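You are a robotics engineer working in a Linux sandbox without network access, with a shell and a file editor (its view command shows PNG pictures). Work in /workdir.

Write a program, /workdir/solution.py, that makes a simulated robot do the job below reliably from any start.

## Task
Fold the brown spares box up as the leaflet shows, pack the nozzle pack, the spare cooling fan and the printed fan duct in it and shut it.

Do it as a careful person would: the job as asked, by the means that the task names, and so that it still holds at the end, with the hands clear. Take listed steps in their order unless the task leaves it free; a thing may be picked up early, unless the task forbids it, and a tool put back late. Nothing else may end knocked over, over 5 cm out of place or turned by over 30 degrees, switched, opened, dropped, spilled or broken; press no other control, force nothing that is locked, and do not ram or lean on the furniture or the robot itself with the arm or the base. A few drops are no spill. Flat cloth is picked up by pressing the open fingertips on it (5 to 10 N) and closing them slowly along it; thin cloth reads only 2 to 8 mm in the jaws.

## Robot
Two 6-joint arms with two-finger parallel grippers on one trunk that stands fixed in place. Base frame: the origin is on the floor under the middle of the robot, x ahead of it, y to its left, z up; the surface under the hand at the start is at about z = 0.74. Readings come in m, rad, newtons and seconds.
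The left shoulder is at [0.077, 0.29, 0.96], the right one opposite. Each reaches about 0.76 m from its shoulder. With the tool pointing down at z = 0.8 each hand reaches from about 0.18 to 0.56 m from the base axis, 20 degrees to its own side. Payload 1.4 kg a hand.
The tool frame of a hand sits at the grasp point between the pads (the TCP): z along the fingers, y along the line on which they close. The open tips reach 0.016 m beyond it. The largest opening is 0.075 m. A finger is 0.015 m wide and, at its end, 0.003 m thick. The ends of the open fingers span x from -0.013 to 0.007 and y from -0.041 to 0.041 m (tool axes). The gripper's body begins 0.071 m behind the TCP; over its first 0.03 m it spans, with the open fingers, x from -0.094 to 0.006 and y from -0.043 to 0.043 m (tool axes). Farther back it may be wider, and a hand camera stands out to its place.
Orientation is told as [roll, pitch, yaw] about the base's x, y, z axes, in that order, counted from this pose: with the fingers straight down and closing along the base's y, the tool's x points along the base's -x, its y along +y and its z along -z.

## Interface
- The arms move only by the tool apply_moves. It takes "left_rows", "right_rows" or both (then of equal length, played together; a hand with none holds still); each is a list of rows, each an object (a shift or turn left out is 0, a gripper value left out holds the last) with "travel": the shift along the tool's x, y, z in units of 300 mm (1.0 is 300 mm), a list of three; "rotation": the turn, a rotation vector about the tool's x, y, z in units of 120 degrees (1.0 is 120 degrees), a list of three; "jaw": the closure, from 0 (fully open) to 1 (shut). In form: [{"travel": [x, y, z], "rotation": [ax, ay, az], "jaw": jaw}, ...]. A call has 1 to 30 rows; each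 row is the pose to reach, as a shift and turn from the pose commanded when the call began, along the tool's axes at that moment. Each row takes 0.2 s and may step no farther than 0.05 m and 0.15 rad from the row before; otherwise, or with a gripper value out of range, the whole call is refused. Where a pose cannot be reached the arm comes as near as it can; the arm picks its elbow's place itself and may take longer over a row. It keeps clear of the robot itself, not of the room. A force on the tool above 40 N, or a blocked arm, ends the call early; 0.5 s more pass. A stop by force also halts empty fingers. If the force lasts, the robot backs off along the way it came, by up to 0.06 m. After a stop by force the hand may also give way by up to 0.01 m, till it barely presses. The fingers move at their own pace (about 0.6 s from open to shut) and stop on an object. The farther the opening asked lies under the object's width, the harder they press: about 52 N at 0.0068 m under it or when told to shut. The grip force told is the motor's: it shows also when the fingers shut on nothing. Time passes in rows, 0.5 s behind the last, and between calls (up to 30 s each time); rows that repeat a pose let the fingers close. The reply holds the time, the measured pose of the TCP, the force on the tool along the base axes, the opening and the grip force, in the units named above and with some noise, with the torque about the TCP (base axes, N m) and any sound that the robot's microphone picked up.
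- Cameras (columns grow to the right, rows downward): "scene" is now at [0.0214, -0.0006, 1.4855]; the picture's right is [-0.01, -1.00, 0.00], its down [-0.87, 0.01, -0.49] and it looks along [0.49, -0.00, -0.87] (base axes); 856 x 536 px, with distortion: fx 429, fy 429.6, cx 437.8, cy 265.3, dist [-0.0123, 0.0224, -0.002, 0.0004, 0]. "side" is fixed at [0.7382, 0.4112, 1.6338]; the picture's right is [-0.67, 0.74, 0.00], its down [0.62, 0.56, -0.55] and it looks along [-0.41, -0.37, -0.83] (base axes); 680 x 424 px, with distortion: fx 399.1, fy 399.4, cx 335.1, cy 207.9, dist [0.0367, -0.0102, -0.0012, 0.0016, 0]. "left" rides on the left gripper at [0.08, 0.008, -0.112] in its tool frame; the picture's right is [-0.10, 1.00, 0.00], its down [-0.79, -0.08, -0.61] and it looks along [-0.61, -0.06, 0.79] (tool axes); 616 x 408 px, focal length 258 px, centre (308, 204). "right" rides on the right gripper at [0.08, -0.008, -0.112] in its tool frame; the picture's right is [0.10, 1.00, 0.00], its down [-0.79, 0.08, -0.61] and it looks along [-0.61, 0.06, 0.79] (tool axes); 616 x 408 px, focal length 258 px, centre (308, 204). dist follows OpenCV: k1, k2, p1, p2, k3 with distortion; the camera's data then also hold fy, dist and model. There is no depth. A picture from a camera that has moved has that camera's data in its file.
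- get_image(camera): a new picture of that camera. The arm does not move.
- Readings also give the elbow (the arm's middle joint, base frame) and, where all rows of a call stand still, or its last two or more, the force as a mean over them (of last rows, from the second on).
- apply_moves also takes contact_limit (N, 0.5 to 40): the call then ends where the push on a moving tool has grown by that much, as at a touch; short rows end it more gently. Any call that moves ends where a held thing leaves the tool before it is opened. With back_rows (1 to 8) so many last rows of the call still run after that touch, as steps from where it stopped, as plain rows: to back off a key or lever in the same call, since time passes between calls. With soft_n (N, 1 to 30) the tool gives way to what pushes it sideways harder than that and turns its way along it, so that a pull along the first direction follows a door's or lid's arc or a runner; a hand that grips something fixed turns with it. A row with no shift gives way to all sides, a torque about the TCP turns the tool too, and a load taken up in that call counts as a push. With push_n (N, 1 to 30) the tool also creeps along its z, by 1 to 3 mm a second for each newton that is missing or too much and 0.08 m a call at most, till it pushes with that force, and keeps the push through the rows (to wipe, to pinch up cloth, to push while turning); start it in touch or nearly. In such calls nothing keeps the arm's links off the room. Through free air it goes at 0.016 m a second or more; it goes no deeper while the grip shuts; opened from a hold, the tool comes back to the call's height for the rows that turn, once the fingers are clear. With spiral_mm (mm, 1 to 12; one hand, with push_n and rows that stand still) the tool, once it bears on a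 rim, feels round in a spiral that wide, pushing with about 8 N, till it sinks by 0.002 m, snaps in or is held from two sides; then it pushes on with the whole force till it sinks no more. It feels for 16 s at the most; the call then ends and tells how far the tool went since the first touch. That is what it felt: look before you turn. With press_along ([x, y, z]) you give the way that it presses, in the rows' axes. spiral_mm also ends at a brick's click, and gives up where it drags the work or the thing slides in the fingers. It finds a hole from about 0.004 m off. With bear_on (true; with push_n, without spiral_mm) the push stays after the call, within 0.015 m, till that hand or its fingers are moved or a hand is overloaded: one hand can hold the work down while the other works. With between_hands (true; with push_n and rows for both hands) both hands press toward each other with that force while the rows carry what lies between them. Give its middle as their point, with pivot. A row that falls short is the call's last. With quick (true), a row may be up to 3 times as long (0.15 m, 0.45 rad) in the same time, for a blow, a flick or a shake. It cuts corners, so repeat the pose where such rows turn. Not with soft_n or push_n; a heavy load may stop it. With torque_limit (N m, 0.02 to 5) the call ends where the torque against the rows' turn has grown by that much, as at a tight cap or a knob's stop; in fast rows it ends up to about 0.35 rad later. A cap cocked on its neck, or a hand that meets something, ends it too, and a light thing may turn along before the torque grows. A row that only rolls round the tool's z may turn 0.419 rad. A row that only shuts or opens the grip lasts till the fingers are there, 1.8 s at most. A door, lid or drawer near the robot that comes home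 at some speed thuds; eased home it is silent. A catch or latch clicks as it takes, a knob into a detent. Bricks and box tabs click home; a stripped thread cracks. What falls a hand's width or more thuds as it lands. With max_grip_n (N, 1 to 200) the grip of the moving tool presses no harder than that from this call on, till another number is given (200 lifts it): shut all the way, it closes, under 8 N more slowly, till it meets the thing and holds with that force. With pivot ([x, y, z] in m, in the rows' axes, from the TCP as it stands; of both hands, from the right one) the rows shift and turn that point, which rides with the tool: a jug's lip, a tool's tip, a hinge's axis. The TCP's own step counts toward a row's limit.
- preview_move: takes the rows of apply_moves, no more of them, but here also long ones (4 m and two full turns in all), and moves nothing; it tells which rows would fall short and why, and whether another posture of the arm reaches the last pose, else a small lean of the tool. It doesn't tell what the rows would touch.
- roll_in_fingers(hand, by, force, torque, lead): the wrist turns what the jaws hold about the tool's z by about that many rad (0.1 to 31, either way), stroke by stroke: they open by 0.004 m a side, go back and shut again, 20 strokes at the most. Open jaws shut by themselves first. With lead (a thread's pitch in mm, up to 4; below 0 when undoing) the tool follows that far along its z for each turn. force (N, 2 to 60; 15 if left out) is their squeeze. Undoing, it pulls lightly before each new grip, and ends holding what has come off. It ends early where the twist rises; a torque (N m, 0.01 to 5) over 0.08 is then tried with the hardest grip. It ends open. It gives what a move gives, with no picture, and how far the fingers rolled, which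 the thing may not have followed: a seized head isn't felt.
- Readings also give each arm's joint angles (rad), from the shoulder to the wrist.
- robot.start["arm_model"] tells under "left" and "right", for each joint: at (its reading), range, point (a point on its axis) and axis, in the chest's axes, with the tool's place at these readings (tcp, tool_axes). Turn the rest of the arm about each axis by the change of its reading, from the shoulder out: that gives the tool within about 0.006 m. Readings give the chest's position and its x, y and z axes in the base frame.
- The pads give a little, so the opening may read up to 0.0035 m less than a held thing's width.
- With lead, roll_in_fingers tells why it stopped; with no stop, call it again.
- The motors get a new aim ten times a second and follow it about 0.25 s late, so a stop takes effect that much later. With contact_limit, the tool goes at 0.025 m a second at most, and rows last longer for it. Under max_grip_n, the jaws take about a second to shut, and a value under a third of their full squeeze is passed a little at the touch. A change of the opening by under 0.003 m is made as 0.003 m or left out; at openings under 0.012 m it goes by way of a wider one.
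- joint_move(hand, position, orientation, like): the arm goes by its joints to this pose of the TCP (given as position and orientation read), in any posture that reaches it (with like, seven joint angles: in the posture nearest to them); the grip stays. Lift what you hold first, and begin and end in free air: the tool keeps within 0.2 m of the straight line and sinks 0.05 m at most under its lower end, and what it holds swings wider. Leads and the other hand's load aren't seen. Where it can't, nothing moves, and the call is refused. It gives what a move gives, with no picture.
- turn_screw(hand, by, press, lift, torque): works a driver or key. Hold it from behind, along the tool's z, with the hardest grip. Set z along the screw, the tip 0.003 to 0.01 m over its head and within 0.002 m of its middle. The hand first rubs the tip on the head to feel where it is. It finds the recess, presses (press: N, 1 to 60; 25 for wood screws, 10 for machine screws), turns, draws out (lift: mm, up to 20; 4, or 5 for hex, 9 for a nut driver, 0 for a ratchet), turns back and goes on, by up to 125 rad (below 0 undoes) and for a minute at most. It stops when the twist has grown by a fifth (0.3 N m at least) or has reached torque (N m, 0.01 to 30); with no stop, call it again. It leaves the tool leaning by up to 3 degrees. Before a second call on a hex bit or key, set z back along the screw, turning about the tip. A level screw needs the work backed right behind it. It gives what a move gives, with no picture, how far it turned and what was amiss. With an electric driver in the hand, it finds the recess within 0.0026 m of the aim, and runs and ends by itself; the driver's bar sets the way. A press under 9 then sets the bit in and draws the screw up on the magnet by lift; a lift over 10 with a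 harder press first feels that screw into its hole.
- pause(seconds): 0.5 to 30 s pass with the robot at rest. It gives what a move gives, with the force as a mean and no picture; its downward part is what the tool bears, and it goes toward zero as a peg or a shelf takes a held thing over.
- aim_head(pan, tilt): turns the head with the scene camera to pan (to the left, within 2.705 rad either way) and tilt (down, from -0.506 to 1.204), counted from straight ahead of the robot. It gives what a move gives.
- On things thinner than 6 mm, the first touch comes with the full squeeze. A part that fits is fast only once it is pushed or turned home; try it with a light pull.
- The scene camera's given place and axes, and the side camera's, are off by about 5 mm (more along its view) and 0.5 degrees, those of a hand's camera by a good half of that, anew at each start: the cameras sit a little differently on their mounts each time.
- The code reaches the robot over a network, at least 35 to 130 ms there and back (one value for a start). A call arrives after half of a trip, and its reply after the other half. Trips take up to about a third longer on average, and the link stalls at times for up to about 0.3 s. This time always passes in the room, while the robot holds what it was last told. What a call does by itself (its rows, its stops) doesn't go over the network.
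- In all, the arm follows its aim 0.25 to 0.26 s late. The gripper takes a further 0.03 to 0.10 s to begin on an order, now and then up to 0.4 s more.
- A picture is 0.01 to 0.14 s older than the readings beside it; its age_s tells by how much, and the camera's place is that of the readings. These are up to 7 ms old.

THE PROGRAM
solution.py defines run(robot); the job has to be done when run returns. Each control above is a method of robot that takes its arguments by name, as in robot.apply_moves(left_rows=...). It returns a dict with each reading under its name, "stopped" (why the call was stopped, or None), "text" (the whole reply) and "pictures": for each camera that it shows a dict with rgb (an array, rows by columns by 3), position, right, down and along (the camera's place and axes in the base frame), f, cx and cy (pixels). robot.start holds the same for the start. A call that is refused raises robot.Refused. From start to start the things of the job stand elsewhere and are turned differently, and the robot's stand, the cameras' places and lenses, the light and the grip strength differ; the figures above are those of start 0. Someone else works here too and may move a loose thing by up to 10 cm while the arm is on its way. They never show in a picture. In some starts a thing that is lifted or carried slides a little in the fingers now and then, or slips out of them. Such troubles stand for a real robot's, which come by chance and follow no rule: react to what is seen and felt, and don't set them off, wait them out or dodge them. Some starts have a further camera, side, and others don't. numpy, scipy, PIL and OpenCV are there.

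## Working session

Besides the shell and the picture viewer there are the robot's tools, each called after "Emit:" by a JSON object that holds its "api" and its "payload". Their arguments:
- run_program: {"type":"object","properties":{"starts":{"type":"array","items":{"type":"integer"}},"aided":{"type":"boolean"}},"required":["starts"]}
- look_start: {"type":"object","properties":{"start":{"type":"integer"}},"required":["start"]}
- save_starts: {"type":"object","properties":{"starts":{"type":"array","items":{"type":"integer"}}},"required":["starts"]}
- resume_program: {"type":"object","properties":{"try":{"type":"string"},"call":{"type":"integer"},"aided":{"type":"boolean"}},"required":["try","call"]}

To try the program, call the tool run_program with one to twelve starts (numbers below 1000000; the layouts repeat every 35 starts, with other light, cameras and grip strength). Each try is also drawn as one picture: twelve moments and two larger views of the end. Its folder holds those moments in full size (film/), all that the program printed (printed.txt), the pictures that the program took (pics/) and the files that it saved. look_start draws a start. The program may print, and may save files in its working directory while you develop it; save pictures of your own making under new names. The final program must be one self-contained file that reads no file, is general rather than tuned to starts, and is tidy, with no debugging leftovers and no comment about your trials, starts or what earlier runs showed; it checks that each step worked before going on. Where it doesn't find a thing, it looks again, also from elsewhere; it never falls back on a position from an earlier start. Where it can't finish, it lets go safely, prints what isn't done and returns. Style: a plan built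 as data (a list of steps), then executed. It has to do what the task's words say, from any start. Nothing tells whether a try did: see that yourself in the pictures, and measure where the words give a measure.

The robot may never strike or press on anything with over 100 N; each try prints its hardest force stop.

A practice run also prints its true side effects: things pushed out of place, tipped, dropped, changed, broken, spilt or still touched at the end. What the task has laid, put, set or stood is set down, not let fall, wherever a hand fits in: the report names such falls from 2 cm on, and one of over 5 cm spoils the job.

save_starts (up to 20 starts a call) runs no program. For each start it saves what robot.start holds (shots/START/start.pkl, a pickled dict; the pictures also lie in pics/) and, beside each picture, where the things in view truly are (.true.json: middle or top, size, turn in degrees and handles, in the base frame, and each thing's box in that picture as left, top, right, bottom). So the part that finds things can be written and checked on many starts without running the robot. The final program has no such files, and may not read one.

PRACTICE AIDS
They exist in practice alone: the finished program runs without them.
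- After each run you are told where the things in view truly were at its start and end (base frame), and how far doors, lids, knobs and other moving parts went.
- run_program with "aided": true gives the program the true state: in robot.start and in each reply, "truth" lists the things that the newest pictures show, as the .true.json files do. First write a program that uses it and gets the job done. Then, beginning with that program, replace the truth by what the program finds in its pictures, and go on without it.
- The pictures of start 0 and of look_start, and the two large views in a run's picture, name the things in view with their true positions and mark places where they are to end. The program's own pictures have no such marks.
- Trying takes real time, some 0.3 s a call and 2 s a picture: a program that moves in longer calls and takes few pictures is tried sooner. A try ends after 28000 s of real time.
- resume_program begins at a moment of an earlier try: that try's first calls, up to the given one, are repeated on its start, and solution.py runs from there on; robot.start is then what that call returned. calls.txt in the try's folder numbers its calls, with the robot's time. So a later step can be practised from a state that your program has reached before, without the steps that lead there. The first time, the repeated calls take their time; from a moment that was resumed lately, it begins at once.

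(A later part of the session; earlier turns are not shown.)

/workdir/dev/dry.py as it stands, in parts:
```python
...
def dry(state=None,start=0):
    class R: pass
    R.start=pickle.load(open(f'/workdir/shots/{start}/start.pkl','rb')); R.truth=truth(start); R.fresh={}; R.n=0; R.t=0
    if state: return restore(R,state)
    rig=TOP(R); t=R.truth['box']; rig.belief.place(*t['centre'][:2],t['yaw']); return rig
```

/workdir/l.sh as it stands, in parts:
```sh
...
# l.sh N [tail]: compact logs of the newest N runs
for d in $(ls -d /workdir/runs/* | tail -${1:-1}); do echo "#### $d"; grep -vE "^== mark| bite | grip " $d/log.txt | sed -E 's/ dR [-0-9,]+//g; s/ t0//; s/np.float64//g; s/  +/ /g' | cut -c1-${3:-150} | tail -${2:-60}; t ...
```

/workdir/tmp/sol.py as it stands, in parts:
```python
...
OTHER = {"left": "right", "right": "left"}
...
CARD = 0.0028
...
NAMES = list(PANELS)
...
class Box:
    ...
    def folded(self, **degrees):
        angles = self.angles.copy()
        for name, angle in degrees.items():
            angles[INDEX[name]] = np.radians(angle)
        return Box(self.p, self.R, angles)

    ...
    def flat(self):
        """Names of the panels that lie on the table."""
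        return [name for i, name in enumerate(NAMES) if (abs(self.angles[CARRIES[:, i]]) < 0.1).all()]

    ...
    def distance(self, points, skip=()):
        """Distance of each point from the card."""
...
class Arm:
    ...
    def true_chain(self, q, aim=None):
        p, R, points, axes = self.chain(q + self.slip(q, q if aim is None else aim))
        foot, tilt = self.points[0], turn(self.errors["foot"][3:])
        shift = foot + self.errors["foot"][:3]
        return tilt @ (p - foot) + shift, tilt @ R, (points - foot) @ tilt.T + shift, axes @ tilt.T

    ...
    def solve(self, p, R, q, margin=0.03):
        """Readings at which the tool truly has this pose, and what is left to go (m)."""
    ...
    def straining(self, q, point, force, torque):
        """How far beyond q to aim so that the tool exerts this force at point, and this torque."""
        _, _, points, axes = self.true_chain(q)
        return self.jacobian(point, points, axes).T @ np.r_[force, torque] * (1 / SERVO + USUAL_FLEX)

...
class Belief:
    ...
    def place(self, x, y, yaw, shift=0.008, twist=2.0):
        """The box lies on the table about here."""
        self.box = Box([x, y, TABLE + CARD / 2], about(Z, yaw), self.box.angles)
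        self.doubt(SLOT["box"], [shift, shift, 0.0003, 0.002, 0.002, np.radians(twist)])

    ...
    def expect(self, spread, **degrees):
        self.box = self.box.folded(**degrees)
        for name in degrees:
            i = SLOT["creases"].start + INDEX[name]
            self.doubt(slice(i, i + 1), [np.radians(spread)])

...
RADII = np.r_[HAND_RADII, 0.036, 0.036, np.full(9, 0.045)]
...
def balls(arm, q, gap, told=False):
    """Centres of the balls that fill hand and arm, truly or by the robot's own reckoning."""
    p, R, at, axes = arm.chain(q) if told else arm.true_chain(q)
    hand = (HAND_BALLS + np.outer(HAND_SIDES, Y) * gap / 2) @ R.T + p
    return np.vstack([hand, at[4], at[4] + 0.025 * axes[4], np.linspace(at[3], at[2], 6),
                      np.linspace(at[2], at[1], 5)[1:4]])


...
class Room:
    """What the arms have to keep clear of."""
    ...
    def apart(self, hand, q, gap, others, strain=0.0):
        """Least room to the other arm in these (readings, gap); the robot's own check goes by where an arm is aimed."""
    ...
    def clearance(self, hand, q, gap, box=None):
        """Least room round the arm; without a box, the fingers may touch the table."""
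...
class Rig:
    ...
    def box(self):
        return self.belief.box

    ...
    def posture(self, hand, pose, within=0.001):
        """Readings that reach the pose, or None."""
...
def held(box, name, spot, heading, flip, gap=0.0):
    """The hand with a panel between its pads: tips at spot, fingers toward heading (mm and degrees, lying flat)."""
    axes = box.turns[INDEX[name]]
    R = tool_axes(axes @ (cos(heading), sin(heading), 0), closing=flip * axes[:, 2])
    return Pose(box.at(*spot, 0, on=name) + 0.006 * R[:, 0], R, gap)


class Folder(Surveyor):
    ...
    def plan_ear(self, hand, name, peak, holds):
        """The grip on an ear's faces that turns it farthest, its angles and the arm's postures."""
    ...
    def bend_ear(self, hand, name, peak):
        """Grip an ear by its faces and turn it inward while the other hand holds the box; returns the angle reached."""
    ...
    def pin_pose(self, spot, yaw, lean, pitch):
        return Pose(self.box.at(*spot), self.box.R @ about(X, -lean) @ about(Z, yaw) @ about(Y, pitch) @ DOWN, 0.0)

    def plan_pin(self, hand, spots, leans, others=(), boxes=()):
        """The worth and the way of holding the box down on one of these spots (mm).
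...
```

```bash
cd /workdir && cat src/90_plan.py; cat dev/dry.py; cat exp/_dev.py
```

```text
# ---------------------------------------------------------------- the job

class Job(Packer):

    def raise_side(self, hand, name):
        if self.box[name] < 25:
            self.lay_box(hand, *self.lane)
        self.raise_panel(hand, name, 49.2, 89, 84, beyond=6, places=(0, 20, -20))

    def crease_inner_wall(self, enough=47):
        self.raise_panel("left", "inner", 46.8, 54, enough, (3, 41), 0, places=(0, -15, 15, -30, 30))

    def curl_inner_wall(self):
        for _ in range(4):
            self.crease_inner_wall(44)
            if self.box["inner"] > 85:
                return
            self.pinch("left", "inner", 46.8, 170, [53], range(-20, 21, 5), 30)
            self.gauge("left", "inner", 32, 93)
        if self.box["inner"] <= 85:
            raise Setback("the inner wall does not curl")

    def raise_front_wall(self, enough=47):
        for _ in range(6):
            start = self.box["front"]
            if start > enough:
                return
            inset = np.interp(start, (0, 26, 33), (12, 16, 22))
            peak = self.pinch("left", "front", 56, 89, [inset], (-20, -25, -15, -30), 50)
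            self.belief.expect(6, top=self.box["top"], inner=self.box["inner"])
            self.gauge("left", "front", start, rest_angle(peak))
        if self.box["front"] <= enough:
            raise Setback("the front wall does not stay up")

    def rolled(self):
        return self.box["front"] > 84 and "click" in self.heard

    def lock_roll(self):
        if not self.rolled():
            self.raise_front_wall(42)
            self.pin("left", [(0, 100, 1.4), (0, 150, 1.4), (-40, 150, 1.4)], 10, (15, 0))
            self.heard = ""
            self.staple("right")
            self.press_ridge("left")
            self.park("right")
            self.view()
            self.belief.loosen(0.006, 2)
            self.look("left", self.guesses(ROLL_CHOICES))
        if not self.rolled():
            raise Setback("the tabs are not in their slots")
        self.belief.lock("front", "top", "inner", "sideL", "sideR", "fearL", "fearR")

    def card_outside(self, camera):
        """The area (m2) over which card shows beyond the outline of the shut box."""
        view = TopView(camera, self.box.at(0, 0, 50), (0.125, 0.11), 0.001, self.room.hides)
        covered = self.box.folded(**SHUT).cast(camera.p, view.points.reshape(-1, 3))[0] >= 0
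        covered = view.around(covered.reshape(view.seen.shape), 0.004)
        beneath = camera.p + (view.points - camera.p) * (camera.p[2] - TABLE) / (camera.p - view.middle)[2]
        plain = (block_distance(beneath, *self.room.blocks["board"]) > 0.025) & (beneath[..., 0] > self.table_edge)
        return (view.seen & view.shows_card() & plain & ~covered).sum() * view.pitch ** 2

    def shut_lid(self):
        if self.box["back"] + self.box["lid"] < 165:
            self.sweep("left", 66)
            self.tuck_flap("right")
        self.park("left")
        self.view("right")
        self.belief.loosen(0.008, 3)
        outside = self.card_outside(self.look("right", self.guesses([SHUT])))
        log('  outside',round(outside*1e6),fm([self.box['back'],self.box['lid']]))
        if outside > 0.0003:
            self.belief.unsettle("back", "lid")
            raise Setback("the lid is not shut with its wings and flap inside")
        self.park()

    def let_go(self):
        """Take both hands off the work and out of the way; a spare in the fingers stays there."""
        for hand in HANDS:
            here = self.here(hand)
            gap = 0.0 if self.carrying and hand == "right" else min(here.gap + 0.015, OPEN)
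            free = here.changed(0.003 * Z, gap=gap)
            with suppress(Setback):
                self.follow(0.004, HOLD, **{hand: [free] * 3 + [free.changed(-0.04 * free.R[:, 2]), above(free, 0.07)]
                                            if here.tip[2] < TABLE + 0.2 else free})
        self.park()
        if self.arms["right"].gap < 0.012:
            self.carrying = None

    def recover(self, nearer):
        """Let go, find everything anew and put the box back in its lane, or a little nearer than that."""
        self.let_go()
        self.refind_box()
        self.search("leaflet or the board", self.find_surroundings)
        for name in SPARES:
            if name in self.stowed:
                self.note_spare(name, self.box.at(*self.stowed[name][0]), self.box.yaw + self.stowed[name][1])
            elif not (self.carrying and self.carrying[0] == name):
                self.search(name, partial(self.find_spare, name, reach=0.45))
        if self.lane and self.box["lid"] < 50:
            astray = abs(self.box.yaw) > 12 or (abs(self.box_course()[-1].p - self.box.p) > (0.02, 0.04, 1)).any()
            if nearer and not astray:
                self.lane = np.subtract(self.lane, (0.008, 0.012, 0))
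                self.slide_box("left", self.box_course())
            if nearer or astray:
                self.lay_box("left", *self.lane)
                self.park("left")

    def give_up(self):
        with suppress(Setback, self.robot.Refused):
            if self.carrying:
                self.set_spare_down("right", partial(self.halts, "right"))
        with suppress(Setback, self.robot.Refused):
            self.let_go()


PLAN = [
    ("find the things", Job.survey),
    ("gauge the left arm", Job.calibrate, "left"),
    ("look again", Job.survey),
    ("raise one side", Job.raise_handle, "left"),
    ("lay the box ready", Job.lay_box, "left", 0.108, 0.41, 0.21),
    ("clear the way", Job.park, "left"),
    ("gauge the right arm", Job.calibrate, "right"),
    ("raise the near side", Job.raise_side, "left", "sideL"),
    ("raise the far side", Job.raise_side, "left", "sideR"),
    ("crease the inner wall", Job.crease_inner_wall),
    ("draw the box near", Job.lay_box, "left", 0.075, 0.41, 0.21),
    *[("fold an ear in", Job.fold_ear, "left", ear) for ear in ("fearL", "fearR", "bearR", "bearL")],
    ("curl the inner wall", Job.curl_inner_wall),
    ("raise the front wall", Job.raise_front_wall),
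    ("lay the box between the arms", Job.lay_box, "left", 0.105, 0.405, 0.14),
    ("roll the front wall over till its tabs click", Job.lock_roll),
    ("crease the flap", Job.raise_panel, "left", "flap", 39.8, 55, 49),
    *[("fold a wing in", partial(Job.raise_panel, beyond=3, places=(0, 10, -10)), "left", wing, 40.5, 95, 90)
      for wing in ("wingL", "wingR")],
    ("lift the lid", Job.lift_lid, "left"),
    ("stand the back wall up", Job.stand_lid, "left"),
    ("clear the way", Job.park, "left"),
    *[("pack the " + name, Job.pack, "right", name) for name in BERTHS],
    ("shut the lid", Job.shut_lid),
]


def carry_out(job, label, action, *arguments):
    """Take one step of the plan, starting anew from a fresh look after a setback; returns whether it worked."""
    setbacks = []
    while len(setbacks) < 6:
        try:
            if setbacks:
                job.recover(nearer=isinstance(setbacks[-1], OutOfReach))
            action(job, *arguments)
            return True
        except (Setback, job.robot.Refused) as setback:
            print(f"{label}: {setback}")
            setbacks.append(setback)
            setback_log(job,setback)
    return False


"""dry run: kinematics only. usage: from dry import *; rig=dry('028:R') or dry(start=5)"""
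import sys,pickle,json,glob,shutil,os,time
shutil.copy('/workdir/solution.py','/workdir/tmp/sol.py'); sys.path.insert(0,'/workdir/tmp')
import sol
from sol import *
def _play(self,paths,**k):
    for h,p in paths.items():
        a=self.arms[h]; a.rows(self.paced(h,p)); a.adrift=False; a.q=a.wanted.copy(); a.aim=a.q.copy(); a.gap=max(p[-1][1],0.03 if getattr(self,'carrying',None) else 0.002); a.told=a.chain(a.q)[:2]
Rig.play=_play; Rig.look=lambda s,n,g=(lambda:None,),suspects=(),share=0:g[0](); Rig.wait=lambda s,t:None
sol.cheat=lambda *a:None; sol.log=lambda *a:print(*a); sol.trace=lambda *a:None; sol.snap=lambda *a:None; sol.mark=lambda *a:None; sol.show=lambda *a:None
def truth(s):
    T={}
    for f in glob.glob(f'/workdir/shots/{s}/pics/*.true.json'):
        d=json.load(open(f))
        for t in (d if isinstance(d,list) else d.get('things',d)):
            n=TRUTH.get(t['name'].replace('brown spares box','').strip())
            if n: T[n]=t
    return T
def dry(state=None,start=0):
    class R: pass
    R.start=pickle.load(open(f'/workdir/shots/{start}/start.pkl','rb')); R.truth=truth(start); R.fresh={}; R.n=0; R.t=0
    if state: return restore(R,state)
    rig=TOP(R); t=R.truth['box']; rig.belief.place(*t['centre'][:2],t['yaw']); return rig


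# ================================================================ DEV HARNESS
import os, pickle, time, traceback
TRUTH={'left side':'sideL','right side':'sideR','left front ear':'fearL','right front ear':'fearR','left back ear':'bearL','right back ear':'bearR','front wall':'front','wall top':'top','inner wall':'inner','back wall':'back','lid':'lid','left lid wing':'wingL','right lid wing':'wingR','lid flap':'flap','':'box','nozzle pack':'pack','spare cooling fan':'fan','printed fan duct':'duct'}
def log(*a):
    with open('log.txt','a') as f: print(*a,file=f)
SHOWN={}
def fm(v,k=1,d=0): return ','.join(f'{x*k:.{d}f}' for x in np.ravel(v))
class Spy:
    def __init__(s,robot):
        s.r=robot; s.start=robot.start; s.Refused=robot.Refused; s.n=0; s.truth={}; s.fresh={}; s.note(robot.start); s.t=0; s.hook=None
    def note(s,r):
        s.t=r.get('t',0) or getattr(s,'t',0); s.reply=r
        if 'truth' in r:
            s.fresh={}
            for t in r['truth']:
                n=TRUTH.get(t['name'].replace('brown spares box','').strip())
                if n: s.truth[n]=s.fresh[n]=t
        return r
    def __getattr__(s,name):
        def call(**k):
            s.n+=1; r=s.note(getattr(s.r,name)(**k))
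            ex=[l for l in r.get('text','').split('\n') if l and not l.startswith(('stops so','left_','right_','t:','chest','head','left joints','right joints'))]
            if ex and name!='get_image': log('    >>',s.n,' '.join(ex)[:200])
            return r
        return call
def plain(rig):
    B=rig.belief
    return dict(n=rig.robot.n,box=(B.box.p,B.box.R,B.box.angles),scene=B.scene,P=B.P,seen=B.seen_at,locked=B.locked,blocks=rig.room.blocks,truth=rig.robot.truth,
        arms={h:dict(vars(a)) for h,a in rig.arms.items()},goal={h:dict(vars(g)) for h,g in rig.goal.items()},extra={k:v for k,v in vars(rig).items() if k not in ('robot','arms','belief','room','goal')})
def mark(rig,name):
    pickle.dump(plain(rig),open(f'mark_{name}.pkl','wb')); log(f'== mark {name} call {rig.robot.n} t={rig.robot.t:.0f}')
def restore(robot,path):
    import glob
    run,name=path.split(':'); d=pickle.load(open((glob.glob(f'/workdir/runs/{run}')+glob.glob(f'/workdir/runs/{run}_*'))[0]+f'/mark_{name}.pkl','rb'))
    rig=TOP.__new__(TOP); rig.robot=robot; robot.n=d['n']; robot.truth={**d['truth'],**robot.truth}; rig.arms={}; rig.goal={}
    for h in HANDS:
        a=Arm.__new__(Arm); a.adrift=False; vars(a).update(d['arms'][h]); rig.arms[h]=a
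        rig.goal[h]=Pose(**{k:v for k,v in d['goal'][h].items() if k!='point'})
    B=rig.belief=Belief(rig.arms); B.box=Box(*d['box']); B.scene=d['scene']; B.P=d['P']; B.seen_at=d['seen']; B.locked=d.get('locked',[])
    rig.room=Room(rig.arms); rig.room.blocks=d['blocks']; rig.heard=''; rig.table_edge=0.2; rig.glance=None; rig.spares={}; rig.tried=[]; rig.stowed={}; rig.lane=None; rig.carrying=None; vars(rig).update(d['extra'])
    return rig
def show(rig,tag='',hands=''):
    s=rig.robot; b=rig.box; o=f'{s.n:3d} {tag}'
    for h in hands:
        h={'l':'left','r':'right'}[h]; a=rig.arms[h]; g=rig.goal[h]; me=rig.here(h).by(g.finger)
        o+=f" {h[0]}:{fm(b.R.T@(me.tip-b.p),1e3)} e {fm(b.R.T@(me.tip-g.tip),1e3)} dR {fm(np.degrees(b.R.T@rotvec(me.R@g.R.T)))} F {fm(b.R.T@a.force)} g{a.gap*1e3:.0f}/{a.grip:.0f} |"
    t=s.fresh.get('box')
    if t: o+=f" box {fm(b.R.T@(np.array(t['centre'])-b.p),1e3)} y{t['yaw']-b.yaw:.0f} t{t['tilt']}"
    ch=[(n,t['now']) for n,t in s.fresh.items() if 'now' in t and abs(t['now']-SHOWN.get(n,0))>1.5]; SHOWN.update(ch)
    log(o,' '.join(f"{n}={v:.0f}" for n,v in ch))
def beliefs(rig):
    log('    belief',' '.join(f"{n}={rig.box[n]:.0f}±{rig.belief.spread(n):.0f}" for n in NAMES[1:] if abs(rig.box[n])>.7 or rig.belief.spread(n)>1))
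def cheat(rig,spread=2):
    rig.belief.expect(spread,**{n:t['now'] for n,t in rig.robot.fresh.items() if 'now' in t and (abs(t['now'])>.5 or abs(rig.box[n])>.5)})
def overlay(rig,name,edges,ok):
    im=edges.camera.image.astype(np.uint8)[...,::-1].copy()
    for (u,v),k in zip(edges.uv,ok): cv2.circle(im,(int(u*8),int(v*8)),6,(0,255,0) if k else (0,0,255),-1,cv2.LINE_AA,3)
    os.makedirs('ov',exist_ok=True); cv2.imwrite(f'ov/{rig.robot.n:03d}_{name}.png',im)
def peek(rig,name):
    if name in HANDS: a=rig.box.R.T@(rig.here(name).tip-rig.box.p)
    e,ok=rig.look(name); overlay(rig,name,e,ok)
    d=fm(rig.box.R.T@(rig.here(name).tip-rig.box.p)-a,1e3,1) if name in HANDS else ''
    log(f'    look {rig.robot.n} {name} {ok.sum()}/{len(ok)} {d}')
def snap(rig,name='scene'): rig.robot.get_image(camera=name)
def runner(f,state=None):
    def run(robot):
        spy=Spy(robot); rig=restore(spy,state) if state else TOP(spy)
        try: f(rig)
        except Exception as e:
            log('EXC',repr(e),' < '.join(f'{x.name}:{x.lineno}' for x in traceback.extract_tb(e.__traceback__)[:0:-1])); show(rig,'end','lr'); snap(rig)
    return run
def dev_start(rig):
    """truth-aided start: place the box, calibrate both hands"""
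    t=rig.robot.truth['box']; rig.belief.place(*t['centre'][:2],t['yaw'],0.002,0.6)
    rig.room.blocks['leaflet']=(np.array([t['centre'][0]+0.28,t['centre'][1]+.05,TABLE+.13]),np.eye(3),np.array([.08,.22,.135]))
    for h in HANDS: rig.belief.see_fingers(Camera(rig.robot.start['pictures'][h]),h)
def park(rig,h):
    a=rig.arms[h]; s=1 if h=='left' else -1
    rig.go(h,Pose([0.30,s*0.48,0.98],tool_axes(-Z,camera=np.array([-1,-s*.6,0]))))
def calibrate(rig,h,views):
    for (x,y,z),yaw,tilt in views:
        R=rig.box.R@about(Z,yaw)@about(X,tilt[0])@about(Y,tilt[1])@tool_axes(-Z,camera=-X)
        try: rig.go(h,Pose(rig.box.at(x,y,z),R))
        except Setback as e: log('   skip',e); continue
        peek(rig,h)
def remark(rig):
    rig.room.blocks['leaflet']=leaflet_block(0.569,0.162,8.5)
    for a in rig.arms.values():
        if not hasattr(a,'wanted'): a.wanted=a.aim; a.lead=np.zeros(6)
def trace(tag,rig,hands=''):
    show(rig,tag,hands if hands=="lr" else hands[:1])
def seen_log(rig,name,before,e,ok):
    overlay(rig,name,e,ok); T=rig.robot.fresh; d=''
    if name in HANDS:
        now=rig.belief.snapshot(); a=rig.box.R.T@(rig.here(name).tip-rig.box.p); rig.belief.shift_from(before,np.zeros(STATES))
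        d=fm(a-rig.box.R.T@(rig.here(name).tip-rig.box.p),1e3); rig.belief.shift_from(now,np.zeros(STATES))
    w=getattr(rig,'tried',None) and rig.tried[-1][0]; m=e.panel==INDEX.get(w or 'base'); d+=f' [{ok[m].sum()}/{m.sum()}]' if w and len(m) else ''
    log(f'    look {rig.robot.n} {name[0]} {ok.sum()}/{len(ok)} {d}',' '.join(f"{n}={rig.box[n]:.0f}/{T[n]['now']:.0f}" for n in NAMES[1:] if n in T and abs(rig.box[n]-T[n]['now'])>6.5))
def peek(rig,name): return rig.look(name)
_wait=Rig.wait
def _w(rig,t):
    _wait(rig,t)
    if getattr(rig,'check_aim',0):
        for h,a in rig.arms.items():
            p,R,pts,ax=a.chain(a.q); J=a.jacobian(p,pts,ax); w=np.r_[a.force,rig.robot.reply[h+'_ft_torque']]
            log('   aim',h,fm(a.aim-a.q,1e3),'est',fm(-J.T@w/SERVO,1e3),'tip err',fm((J@(a.aim-a.q+J.T@w/SERVO))[:3],1e3,1))
Rig.wait=_w
TOP=Job
def setback_log(rig,e):
    log('!! SETBACK',str(e)[:90],' < '.join(f'{x.name}' for x in traceback.extract_tb(e.__traceback__)[:0:-1])); show(rig,'at','lr'); rig.robot.fails=getattr(rig.robot,'__dict__').get('fails',0)+1
    if rig.robot.fails>MAXFAIL: raise RuntimeError('too many setbacks')
MAXFAIL=5
def steps(rig,first=0,last=99):
    for k,step in list(enumerate(PLAN))[first:last+1]:
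        log(f'-- {k} {step[0]} @{rig.robot.n}')
        if not carry_out(rig,*step): log('GAVE UP'); snap(rig); return
        mark(rig,str(k))
    log('ALL DONE')
```

```bash
cd /workdir && cat > tmp/t.py <<'E'
import sys; sys.path.insert(0,'dev')
from dry import *
import sol
orig=Room.route
def route(self,hand,first,last,gap,box,margin=0.025):
    arm,other=self.arms[hand],self.arms[OTHER[hand]]
    t=time.time()
    try: r=orig(self,hand,first,last,gap,box); print('route ok',hand,len(r),round(time.time()-t,1)); return r
    except Setback:
        print('FAIL',hand,gap,round(time.time()-t,1))
        for q in (first,last):
            p,R=arm.true_chain(q)[:2]
            print(' end',np.round(p,3),np.round(q,2))
            for lift in ((0,0,0),(0,0,.04),(0,0,.08),(0,0,.12),-0.05*R[:,2],-0.1*R[:,2],(0,-.05,.03),(0,-.1,.05),(0,-.2,.08)):
                a=arm.solve(p+lift,R,q,0.15)[0]
                print('   ',np.round(lift,2),round(self.clearance(hand,a,gap,box),3),round(self.apart(hand,a,gap,[(other.q,other.gap)]),3),round(abs(a-q).max(),2))
        raise
Room.route=route
for st in ('093_start108:11','093_start109:11','093_start111:11'):
    rig=dry(st)
    try:
        rig.bend_ear('left','fearR',155)
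        rig.belief.expect(2,fearR=76); rig.belief.place(*(rig.box.p[:2]+(0.017,0.01)),rig.box.yaw-10,0.002,1)
        rig.bend_ear('left','fearR',155)
    except Setback as e: print(e)
E
python3 tmp/t.py; ./lg.sh 093_start109 126 142 220;  ./lg.sh 093_start87 145 170 220; grep -n "def park" -A16 src/55_survey.py
```

```text
  bend fearR 117,-106,192,1 [ -6. 140.]
route ok left 4 0.1
  pin ((np.float64(-72.0), -100, 1.4), 135, -35, 15) 0.56
route ok right 4 0.5
route ok right 4 0.0
route ok right 4 0.0
route ok right 4 0.0
the right hand slips off the box
  bend fearR 117,-106,192,1 [ -5. 147.]
route ok left 4 0.1
  pin ((np.float64(-72.0), -100, 1.4), 135, -35, 15) 0.56
route ok right 4 0.5
route ok right 4 0.0
route ok right 4 0.0
route ok right 4 0.0
the right hand slips off the box
  bend fearR 117,-106,180,1 [ -0. 155.]
route ok left 4 0.1
  pin ((np.float64(-72.0), -100, 1.4), 135, -35, 15) 0.56
route ok right 4 0.4
route ok right 4 0.0
route ok right 4 0.0
route ok right 4 0.0
the right hand slips off the box
148 off l:-71,-64,60 e -3,1,-1 F 0,0,-1 g24/0 | box -4,6,0 y3 fearL=89 front=-0
 look 149 l 303/363 -2,2,-0 [50/54] 
== mark 11 call 149 t=472
-- 12 fold an ear in @149
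 bend fearR 117,-106,192,1 [ -5. 147.]
 pin (((-72.0), -100, 1.4), 135, -35, 15) 0.56
 look 154 r 218/330 -0,1,-1 [16/45] 
155 pinned r:-73,-97,2 e -1,3,0 F -0,-0,11 g0/34 | box -2,7,0 y0 
 look 156 l 212/317 -2,-1,0 [96/104] 
158 grip 2.0 l:88,-111,31 e -0,1,-1 F -1,1,1 g2/51 | box -2,6,1 y0 fearR=-4
160 bent l:59,-31,32 e -3,-4,-1 F 3,-3,2 g2/51 | r:-81,-83,2 e -9,17,1 F -0,1,9 g0/35 | box 8,12,1 y-9 fearR=137 sideR=89 top=0
166 off l:49,-70,68 e -1,-2,0 F -2,0,-1 g24/0 | box 9,10,1 y-9 fearR=78
 look 167 l 237/268 -4,3,-1 [71/71] 
 bend fearR 117,-106,180,1 [ 72. 155.]
 pin (((-72.0), -100, 1.4), 135, -45, 15) 0.52
!! SETBACK the right arm finds no free way route < go_to_posture < go < pin < bend_ear < fold_ear
168 at l:42,-80,67 e -1,-1,1 F 0,-1,2 g24/0 | r:-52,-705,236 e 2,-0,-2 F -0,1,-1 g75/0 | box -6,6,0 y-0 
 look 176 l 451/508 0,1,-0 [57/58] 
 look 177 l 450/507 -0,-0,-0 [57/58] 
 bend fearR 117,-106,180,1 [ 26. 155.]
 pin (((-72.0), -100, 1.4), 135, -45, 15) 0.53
 look 186 r 287/392 1,4,1 [25/35] 
187 pinned r:-63,-96,13 e 9,4,11 F -2,-1,13 g0/0 | box -10,2,1 y-0 
 look 188 l 239/356 -1,1,1 [54/70] 
190 grip 2.1 l:65,-105,26 e -1,2,-5 F -2,0,-1 g2/52 | box -10,4,1 y-0 
192 bent l:66,-17,28 e -1,7,-3 F 1,-0,1 g2/52 | r:-63,-96,13 e 9,4,11 F -1,-2,14 g0/0 | box -9,3,2 y-1 t1 fearR=153
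198 off l:43,-63,65 e 1,1,-2 F -0,-1,-1 g23/0 | box -8,2,1 y-1 fearR=91
 look 199 l 229/268 -1,-4,1 [74/75] 
== mark 12 call 199 t=620
-- 13 fold an ear in @199
 bend bearR 117,106,180,-1 [-21. 155.]
 pin (((-55.0), -92, 1.4), 0, -20, 0) 0.65
 look 203 r 395/483 4,-6,1 [64/67] 
204 pinned r:-51,-93,6 e 4,-1,5 F 0,-1,13 g0/33 | box -9,-5,1 y-1 
 look 205 l 158/216 -2,3,1 [0/0] 
207 grip 2.1 l:104,111,27 e -0,2,-3 F 0,0,0 g2/52 | box -10,-4,1 y-1 bearR=-21
209 bent l:68,25,28 e -0,2,-3 F 1,0,0 g2/52 | r:-51,-93,6 e 5,-2,5 F 1,0,13 g0/34 | box -10,-4,1 y-1 bearR=154
214 off l:42,65,67 e -0,1,-0 F -0,-0,-1 g24/0 | box -10,-3,1 y-1 bearR=92
 look 215 l 220/250 0,0,0 [16/16] 
24:    def park(self, *hands):
25-        for hand in hands or HANDS:
26-            side = 1 if hand == "left" else -1
27-            R = tool_axes(-Z, camera=np.array([-1, -0.6 * side, 0]))
28-            self.go(hand, Pose((0.30, side * 0.48, 0.98), R, 0.0 if self.carrying and hand == "right" else OPEN))
29-
30-    def search(self, what, find):
31-        """Turn the head from glance to glance till find succeeds on its picture."""
32-        for glance in sorted(GLANCES, key=lambda g: g != self.glance):
33-            if glance != self.glance:
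34-                self.take(self.robot.aim_head(pan=glance[0], tilt=glance[1]))
35-                self.belief.forget_scene()
36-                self.glance = glance
37-            if find(self.picture("scene")):
38-                return
39-        raise Setback(f"the {what} is not to be seen")
40-
```

```bash
cd /workdir && cat > tmp/t.py <<'E'
import sys; sys.path.insert(0,'dev')
from dry import *
import sol
for st in ('093_start108:11','093_start109:11','093_start111:11','093_start87:11','093_start110:11'):
    rig=dry(st); name='fearR'; sx=1
    holds = [(-sx * 55, -92, 1.4), (-sx * 72, -100, 1.4)], (-35, -45, -20)
    grip,angles,post=rig.plan_ear('left',name,155,holds)
    w,way=rig.plan_pin('right',*holds,post[::3])
    there=rig.pin_pose(*way); q=rig.posture('right',there); strain=rig.arms['right'].straining(q,there.tip,-10*Z,np.zeros(3))
    print(st,rig.box.p.round(3),round(rig.box.yaw),grip,angles[[0,-1]].round(),way,round(w,2),len(post))
    print(np.round([1e3*rig.room.apart('right',q,0.0,[(p,0.0)],strain) for p in post]))
    print(np.round(post[-1],2))
E
python3 tmp/t.py; grep -h -A8 "bend fearR" runs/09[0-3]_*/log.txt | grep -E "bend fearR|bent|pin " | cut -c1-150 | paste - - - | sed -E 's/ +/ /g; s/np.float64//g; s/dR [-0-9,]+//g' | cut -c1-200
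```

```text
093_start108:11 [0.405 0.21  0.741] 2 ((np.float64(117.0), np.float64(-106.0)), np.float64(192.0), 1) [ -6. 140.] ((-72, -100, 1.4), 135, -35, 15) 0.56 20
[82. 81. 71. 63. 56. 51. 50. 46. 38. 33. 31. 30. 32. 38. 46. 55. 67. 79.
 81. 81.]
[ 0.38  1.02  1.12  1.11  1.67 -0.46]
093_start109:11 [0.41  0.213 0.742] 3 ((np.float64(117.0), np.float64(-106.0)), np.float64(192.0), 1) [ -5. 147.] ((-72, -100, 1.4), 135, -35, 15) 0.56 20
[83. 80. 70. 61. 55. 52. 51. 44. 37. 33. 31. 32. 37. 44. 54. 65. 78. 82.
 82. 83.]
[ 0.37  0.98  1.18  1.04  1.67 -0.54]
093_start111:11 [0.413 0.211 0.741] 0 ((np.float64(117.0), np.float64(-106.0)), np.float64(180.0), 1) [ -0. 155.] ((-72, -100, 1.4), 135, -35, 15) 0.56 21
[90. 78. 64. 52. 43. 38. 37. 41. 32. 28. 25. 27. 34. 45. 58. 73. 88. 90.
 91. 92. 92.]
[ 0.3   1.02  1.08  1.12  1.47 -0.84]
093_start87:11 [0.418 0.209 0.741] 2 ((np.float64(117.0), np.float64(-106.0)), np.float64(180.0), -1) [-32.  54.] ((-72, -100, 1.4), 135, -35, 15) 0.53 12
[45. 50. 55. 57. 47. 35. 25. 20. 21. 19.  8.  2.]
[ 0.51  0.76  1.57  0.79  1.58 -1.95]
093_start110:11 [0.415 0.208 0.741] 1 ((np.float64(117.0), np.float64(-106.0)), np.float64(180.0), 1) [  3. 155.] ((-72, -100, 1.4), 135, -45, 15) 0.53 20
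[ 88.  75.  63.  55.  51.  43.  32.  25.  22.  25.  29.  37.  47.  60.
  74.  87.  90.  94.  99. 101.]
[ 0.35  0.93  1.24  0.97  1.55 -0.83]
 bend fearR 117,-106,180,1 [ -3. 155.]	 pin (((-72.0), -100, 1.4), 135, -45, 15) 0.31	143 bent l:66,-19,31 e -2,5,0  F -3,1,0 g2/52 | r:-75,-96,5 e -3,4,3  F -1,-0,11 g0/39 | box 3,-2,1 y0 t0 fearR=15
 bend fearR 117,-106,180,1 [ -8. 155.]	 pin (((-72.0), -100, 1.4), 135, -35, 15) 0.56	164 bent l:67,-20,30 e -1,4,-1  F -4,1,1 g2/56 | r:-70,-99,4 e 2,1,3  F 1,1,13 g0/43 | box -3,5,1 y-0 t0 fearR=154
 bend fearR 117,-106,180,1 [ 5. 155.]	 pin (((-72.0), -100, 1.4), 135, -45, 15) 0.51	187 bent l:66,-22,28 e -2,2,-3  F 2,-1,1 g2/60 | r:-71,-97,5 e 1,3,4  F -2,0,10 g0/46 | box -2,1,1 y-0 t0 fearR=154
 bend fearR 117,-106,180,1 [ -4. 155.]	 pin (((-72.0), -100, 1.4), 135, -45, 15) 0.53	145 bent l:67,-19,31 e -1,5,-0  F 2,-0,0 g2/51 | r:-75,-94,6 e -3,7,5  F -2,-1,14 g0/39 | box 5,1,1 y-1 t1 fearR=1
 bend fearR 117,-106,180,1 [ -6. 155.]	 pin (((-72.0), -100, 1.4), 135, -35, 15) 0.56	215 bent l:65,-25,31 e -2,-1,-0  F 9,-4,1 g2/54 | r:-75,-99,2 e -3,1,1  F 0,-1,12 g0/39 | box -3,4,1 y0 t0 fearR=1
 bend fearR 117,-106,180,1 [ -5. 155.]	 pin (((-72.0), -100, 1.4), 135, -35, 15) 0.56	166 bent l:66,-23,29 e -1,1,-2  F -9,2,2 g2/60 | r:-73,-93,9 e -1,7,7  F 0,1,11 g0/46 | box 3,5,1 y0 t0 fearR=154
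 bend fearR 117,-106,180,1 [ -5. 155.]	 pin (((-72.0), -100, 1.4), 135, -45, 15) 0.38	168 bent l:67,-21,30 e -1,3,-1  F 1,-1,2 g2/58 | r:-70,-98,5 e 3,3,4  F 0,-1,12 g0/40 | box -0,1,1 y-0 t1 fearR=15
 bend fearR 117,-106,180,1 [ 5. 155.]	 pin (((-72.0), -100, 1.4), 135, -45, 15) 0.53	165 bent l:66,-24,31 e -1,-0,-0  F -3,-0,0 g2/55 | r:-72,-94,7 e 0,6,6  F -0,1,11 g0/38 | box 3,1,1 y0 t0 fearR=154
 bend fearR 117,-106,180,1 [ -2. 155.]	 pin (((-72.0), -100, 1.4), 135, -45, 15) 0.38	134 bent l:66,-19,30 e -2,5,-1  F -2,3,1 g2/50 | r:-69,-99,6 e 3,1,5  F -1,1,11 g0/37 | box 3,-1,0 y-1 t0 fearR=15
 bend fearR 117,-106,180,1 [ 7. 155.]	 pin (((-72.0), -100, 1.4), 135, -35, 15) 0.56	151 bent l:67,-24,30 e -1,-0,-1  F -2,0,1 g2/60 | r:-71,-98,5 e 1,2,4  F -0,0,12 g0/46 | box -4,-2,1 y-0 t0 fearR=1
 bend fearR 117,-106,180,1 [ 5. 155.]	 pin (((-72.0), -100, 1.4), 135, -45, 15) 0.52	158 bent l:66,-23,30 e -2,1,-2  F -0,1,1 g2/49 | r:-70,-96,7 e 2,5,6  F -1,-0,13 g0/32 | box -3,2,1 y0 t0 fearR=154
 bend fearR 117,-106,180,1 [ -2. 155.]	 pin (((-72.0), -100, 1.4), 135, -35, 15) 0.55	185 bent l:67,-24,30 e -1,-0,-1  F -0,-1,1 g2/59 | r:-72,-98,3 e 0,2,2  F 0,0,13 g0/45 | box -5,-2,1 y-0 t0 fearR=
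 bend fearR 117,-106,192,1 [ -1. 147.]	 pin (((-72.0), -100, 1.4), 135, -35, 15) 0.56	162 bent l:61,-28,32 e -2,-1,-0  F -5,0,3 g2/56 | r:-70,-98,4 e 2,3,3  F -0,2,12 g0/43 | box 1,3,1 y-0 t0 fearR=14
 bend fearR 117,-106,180,1 [ 3. 155.]	 pin (((-72.0), -100, 1.4), 135, -45, 15) 0.36	160 bent l:66,-20,31 e -1,4,-1  F -4,1,1 g2/54 | r:-71,-96,6 e 1,4,5  F -0,-1,12 g0/40 | box 0,3,1 y-0 t0 fearR=154
 bend fearR 117,-106,180,1 [ 7. 155.]	 pin (((-72.0), -100, 1.4), 135, -45, 15) 0.53	199 bent l:65,-18,29 e -2,6,-2  F -9,4,1 g2/56 | r:-69,-99,4 e 3,1,3  F 0,2,10 g0/39 | box -4,6,2 y-0 t1 fearR=153
 bend fearR 117,-106,180,1 [ 1. 155.]	 pin (((-72.0), -100, 1.4), 135, -45, 15) 0.36	145 bent l:66,-22,28 e -2,2,-3  F -6,3,1 g2/54 | r:-70,-95,8 e 2,5,6  F -1,-0,14 g0/35 | box 0,-1,1 y0 t0 fearR=154
 bend fearR 117,-106,180,1 [ 1. 155.]	 pin (((-72.0), -100, 1.4), 135, -45, 15) 0.43	151 bent l:66,-18,29 e -1,5,-2  F -8,2,2 g2/60 | r:-70,-98,7 e 3,1,5  F -1,-1,13 g0/43 | box 1,6,1 y-0 t0 fearR=154
 bend fearR 117,-106,180,1 [ 1. 155.]	 pin (((-72.0), -100, 1.4), 135, -45, 15) 0.49	174 bent l:67,-22,29 e -1,1,-2  F 1,-1,0 g2/52 | r:-74,-92,7 e -2,9,6  F -2,-0,11 g0/36 | box 4,3,1 y-1 t0 fearR=15
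 bend fearR 117,-106,180,1 [ 3. 155.]	 pin (((-72.0), -100, 1.4), 135, -45, 15) 0.51	163 bent l:66,-22,29 e -2,2,-2  F 7,-1,0 g2/56 | r:-71,-95,7 e 1,4,5  F 1,-0,11 g0/44 | box -1,2,1 y-1 t0 fearR=153
 bend fearR 117,-106,180,1 [ 5. 155.]	 pin (((-72.0), -100, 1.4), 135, -45, 15) 0.53	166 bent l:67,-23,28 e -1,1,-3  F -6,2,-0 g2/55 | r:-71,-101,6 e 1,1,4  F -0,-0,10 g0/42 | box 3,2,1 y-1 t0 fearR=1
 bend fearR 117,-106,192,1 [ -6. 147.]	 pin (((-72.0), -100, 1.4), 135, -35, 15) 0.56	169 bent l:61,-34,32 e -2,-7,-1  F 3,-4,1 g2/60 | r:-82,-80,4 e -10,20,3  F -1,0,9 g0/46 | box 15,13,0 y-12 t0 fea
 bend fearR 117,-106,180,1 [ 76. 155.]	 pin (((-72.0), -100, 1.4), 135, -45, 15) 0.53	!! SETBACK the right arm finds no free way route < go_to_posture < go < pin < bend_ear < fold_ear
 bend fearR 117,-106,180,1 [ 76. 155.]	 pin (((-72.0), -100, 1.4), 135, -45, 15) 0.53	!! SETBACK the right arm finds no free way route < go_to_posture < go < pin < bend_ear < fold_ear
 bend fearR 117,-106,180,1 [ 76. 155.]	 pin (((-72.0), -100, 1.4), 135, -45, 15) 0.53	!! SETBACK the right arm finds no free way route < go_to_posture < go < pin < bend_ear < fold_ear
 bend fearR 117,-106,180,1 [ 76. 155.]	 pin (((-72.0), -100, 1.4), 135, -45, 15) 0.53	!! SETBACK the right arm finds no free way route < go_to_posture < go < pin < bend_ear < fold_ear
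 bend fearR 117,-106,180,1 [ 76. 155.]	 pin (((-72.0), -100, 1.4), 135, -45, 15) 0.53	!! SETBACK the right arm finds no free way route < go_to_posture < go < pin < bend_ear < fold_ear
 bend fearR 117,-106,180,1 [ 76. 155.]	 pin (((-72.0), -100, 1.4), 135, -45, 15) 0.53	!! SETBACK the right arm finds no free way route < go_to_posture < go < pin < bend_ear < fold_ear
 bend fearR 117,-106,192,1 [ -5. 147.]	 pin (((-72.0), -100, 1.4), 135, -35, 15) 0.56	160 bent l:59,-31,32 e -3,-4,-1  F 3,-3,2 g2/51 | r:-81,-83,2 e -9,17,1  F -0,1,9 g0/35 | box 8,12,1 y-9 t0 fearR=
 bend fearR 117,-106,180,1 [ 72. 155.]	 pin (((-72.0), -100, 1.4), 135, -45, 15) 0.52	!! SETBACK the right arm finds no free way route < go_to_posture < go < pin < bend_ear < fold_ear
 bend fearR 117,-106,180,1 [ 79. 155.]	 pin (((-72.0), -100, 1.4), 135, -45, 15) 0.5	!! SETBACK the right arm finds no free way route < go_to_posture < go < pin < bend_ear < fold_ear
 bend fearR 117,-106,180,1 [ 80. 155.]	 pin (((-72.0), -100, 1.4), 135, -35, 15) 0.5	!! SETBACK the right arm finds no free way route < go_to_posture < go < pin < bend_ear < fold_ear
 bend fearR 117,-106,180,1 [ 80. 155.]	 pin (((-72.0), -100, 1.4), 135, -35, 15) 0.51	!! SETBACK the right arm finds no free way route < go_to_posture < go < pin < bend_ear < fold_ear
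 bend fearR 117,-106,180,1 [ 80. 155.]	 pin (((-72.0), -100, 1.4), 135, -35, 15) 0.5	!! SETBACK the right arm finds no free way route < go_to_posture < go < pin < bend_ear < fold_ear
 bend fearR 117,-106,180,1 [ 80. 155.]	 pin (((-72.0), -100, 1.4), 135, -35, 15) 0.5	!! SETBACK the right arm finds no free way route < go_to_posture < go < pin < bend_ear < fold_ear
 bend fearR 117,-106,180,1 [ 3. 155.]	 pin (((-72.0), -100, 1.4), 135, -45, 15) 0.53	133 bent l:65,-22,28 e -3,2,-3  F -2,1,0 g2/58 | r:-67,-98,7 e 6,2,6  F -0,-1,13 g0/40 | box -1,-1,1 y0 t0 fearR=15
 bend fearR 117,-106,180,1 [ -0. 155.]	 pin (((-72.0), -100, 1.4), 135, -35, 15) 0.56	151 bent l:67,-23,29 e -1,1,-3  F -6,1,2 g2/51 | r:-71,-99,2 e 1,1,0  F 0,0,11 g0/39 | box 2,-0,1 y-0 t0 fearR=154
 bend fearR 117,-106,180,1 [ -3. 155.]	 pin (((-72.0), -100, 1.4), 135, -35, 15) 0.56	145 bent l:66,-22,27 e -2,2,-4  F -7,2,2 g2/57 | r:-69,-98,8 e 3,2,6  F -1,-0,14 g0/43 | box 1,3,1 y-1 t0 fearR=15
 bend fearR 117,-106,180,1 [ 7. 155.]	 pin (((-72.0), -100, 1.4), 135, -35, 15) 0.56	160 bent l:66,-22,30 e -2,1,-1  F -1,-0,-1 g2/50 | r:-73,-96,6 e -0,4,5  F -0,-0,11 g0/39 | box -3,7,1 y-0 t0 fearR
 bend fearR 117,-106,180,1 [ -5. 155.]	 pin (((-72.0), -100, 1.4), 135, -35, 15) 0.56	175 bent l:67,-19,29 e -1,5,-2  F -7,3,1 g2/59 | r:-75,-98,4 e -2,3,3  F -1,-0,12 g0/41 | box -4,-1,1 y-0 t1 fearR
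 bend fearR 117,-106,180,1 [ -3. 155.]	 pin (((-72.0), -100, 1.4), 135, -35, 15) 0.55	193 bent l:68,-25,27 e 1,-1,-4  F 5,-2,-0 g2/54 | r:-73,-99,4 e -1,1,3  F -0,-3,11 g0/41 | box -2,2,1 y0 t0 fearR=
 bend fearR 117,-106,180,-1 [-32. 54.]	 pin (((-72.0), -100, 1.4), 135, -35, 15) 0.53	!! SETBACK a move fell short play < swing < go_to_posture < go < pin < bend_ear < fold_ear
 bend fearR 117,-106,180,-1 [-32. 54.]	 pin (((-72.0), -100, 1.4), 135, -35, 15) 0.55	164 bent l:62,-84,24 e 2,2,-7  F 5,-4,1 g2/52 | r:-67,-98,9 e 5,2,8  F -0,-0,14 g0/0 | box -12,-0,1 y0 t0 fearR=53
 bend fearR 117,-106,180,1 [ 26. 155.]	 pin (((-72.0), -100, 1.4), 135, -45, 15) 0.53	192 bent l:66,-17,28 e -1,7,-3  F 1,-0,1 g2/52 | r:-63,-96,13 e 9,4,11  F -1,-2,14 g0/0 | box -9,3,2 y-1 t1 fearR=
```

```bash
cd /workdir && cat > tmp/t.py <<'E'
import sys; sys.path.insert(0,'dev')
from dry import *
import sol
np.set_printoptions(linewidth=200)
for st in ('093_start108:11','093_start109:11','093_start87:11','093_start110:11'):
    rig=dry(st); name='fearR'; sx=1; sy=-1; arm=rig.arms['left']
    print(st,{n:round(rig.box[n]) for n in NAMES[1:] if abs(rig.box[n])>1})
    for pitch in (0,12,-12):
        grip = (sx * 117, sy * 106), 90 + 90 * sx + pitch, 1
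        angles=np.linspace(rig.box[name],155,21); q=None; out=[]
        for a in angles:
            pose=held(rig.box.folded(**{name: a}), name, *grip, CARD)
            if q is None: q=rig.posture('left',pose)
            if q is None: out.append('none'); continue
            q,short=arm.solve(pose.p,pose.R,q); B=balls(arm,q,CARD)
            d={n:(rig.box.distance(B,[m for m in NAMES if m!=n])-RADII).min() for n in NAMES if n not in rig.box.flat() and n!=name}
            n=min(d,key=d.get); out.append(f'{a:.0f}:{n}{d[n]*1e3:.0f}'+('!' if short>.001 else '')+f'/{rig.room.clearance("left",q,CARD)*1e3:.0f}')
        print('  ',pitch,' '.join(out[::2]+out[-2:]))
E
python3 tmp/t.py; ls runs/093_start108/pics | sed -n 1,200p | tr '\n' ' ' | cut -c1-1500
```

```text
093_start108:11 {'sideL': 84, 'sideR': 94, 'fearL': 84, 'fearR': -30, 'bearL': 1, 'bearR': -30, 'inner': 57}
   0 none none 7:sideR16/87 25:sideR16/87 44:sideR16/87 62:sideR16/87 81:sideR15/87 99:sideR14/87 118:sideR12/87 136:sideR8/87 155:sideR2/87 146:sideR6/87 155:sideR2/87
   12 none none 7:sideR8/88 25:sideR7/85 44:sideR7/82 62:sideR7/79 81:sideR6/77 99:sideR5/75 118:sideR5/75 136:sideR2/76 155:sideR-0/78 146:sideR0/77 155:sideR-0/78
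   -12 none none 7:inner20/84 25:inner22/87 44:sideR24/90 62:sideR23/92 81:sideR23/94 99:sideR22/94 118:sideR18/95 136:sideR13/94 155:sideR5/93 146:sideR9/94 155:sideR5/93
093_start109:11 {'sideL': 87, 'sideR': 94, 'fearL': 83, 'fearR': -29, 'bearL': -12, 'bearR': -28, 'inner': 59}
   0 none none 8:sideR16/85 26:sideR16/85 45:sideR16/85 63:sideR16/85 82:sideR15/85 100:sideR14/85 118:sideR12/85 137:sideR8/85 155:sideR2/85 146:sideR6/85 155:sideR2/85
   12 none none 8:sideR7/85 26:sideR7/83 45:sideR7/80 63:sideR7/77 82:sideR6/75 100:sideR5/74 118:sideR5/73 137:sideR2/74 155:sideR-0/76 146:sideR0/75 155:sideR-0/76
   -12 none none 8:inner19/82 26:inner22/85 45:sideR24/88 63:sideR23/90 82:sideR23/91 100:sideR22/92 118:sideR18/92 137:sideR13/92 155:sideR5/91 146:sideR9/91 155:sideR5/91
093_start87:11 {'sideL': 81, 'sideR': 93, 'fearL': 92, 'fearR': -32, 'bearR': -33, 'inner': 51}
   0 none none 6:sideR16/84 24:sideR16/84 43:sideR16/84 62:sideR16/84 80:sideR15/84 99:sideR14/84 118:sideR12/84 136:sideR8/84 155:sideR2/84 146:sideR6/84 155:sideR2/84
   12 none none 6:sideR8/85 24:sideR7/82 43:sideR7/78 62:sideR7/75 80:sideR6/72 99:sideR5/70 118:sideR5/69 136:sideR2/71 155:sideR-0/73 146:sideR0/72 155:sideR-0/73
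   -12 none none 6:inner22/80 24:sideR24/84 43:sideR24/87 62:sideR23/90 80:sideR23/92 99:sideR22/93 118:sideR18/93 136:sideR13/92 155:sideR5/91 146:sideR9/92 155:sideR5/91
093_start110:11 {'sideL': 83, 'sideR': 90, 'fearL': 93, 'fearR': -21, 'bearL': -6, 'bearR': -21, 'inner': 50}
   0 none -3:sideR16/80 14:sideR16/80 32:sideR16/80 50:sideR16/80 67:sideR16/80 85:sideR15/80 102:sideR14/80 120:sideR11/80 137:sideR8/80 155:sideR2/80 146:sideR6/80 155:sideR2/80
   12 none -3:sideR8/83 14:sideR7/80 32:sideR7/76 50:sideR7/72 67:sideR7/68 85:sideR6/65 102:sideR5/63 120:sideR5/63 137:sideR2/65 155:sideR-0/68 146:sideR0/66 155:sideR-0/68
   -12 none -3:inner23/74 14:inner23/78 32:sideR24/82 50:sideR23/85 67:sideR23/88 85:sideR23/89 102:sideR21/90 120:sideR18/90 137:sideR13/89 155:sideR5/88 146:sideR9/89 155:sideR5/88
000_left.json 000_left.png 000_right.json 000_right.png 000_scene.json 000_scene.png 000_side.json 000_side.png 005_scene.json 005_scene.png 006_scene.json 006_scene.png 007_scene.json 007_scene.png 009_left.json 009_left.png 012_left.json 012_left.png 014_left.json 014_left.png 017_left.json 017_left.png 019_left.json 019_left.png 022_left.json 022_left.png 027_scene.json 027_scene.png 028_scene.json 028_scene.png 029_scene.json 029_scene.png 032_left.json 032_left.png 041_left.json 041_left.png 045_left.json 045_left.png 052_left.json 052_left.png 056_left.json 056_left.png 064_left.json 064_left.png 067_left.json 067_left.png 073_left.json 073_left.png 078_right.json 078_right.png 081_right.json 081_right.png 083_right.json 083_right.png 085_right.json 085_right.png 088_right.json 088_right.png 093_left.json 093_left.png 100_left.json 100_left.png 102_left.json 102_left.png 110_left.json 110_left.png 114_left.json 114_left.png 122_left.json 122_left.png 124_left.json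 124_left.png 132_left.json 132_left.png 134_left.json 134_left.png 141_left.json 141_left.png 143_left.json 143_left.png 150_left.json 150_left.png 153_left.json 153_left.png 160_left.json 160_left.png 162_left.json 162_left.png 169_left.json 169_left.png 171_left.json 171_left.png 176_left.json 176_left.png 180_right.json 180_right.png 182_left.json 182_left.png 194_left.json 194_left.png 199_right.json 199_right.png 202_left.json 202_left.png 214_left.json 214_left.png 221_scene.json 221_scene.png 223_left.j
```

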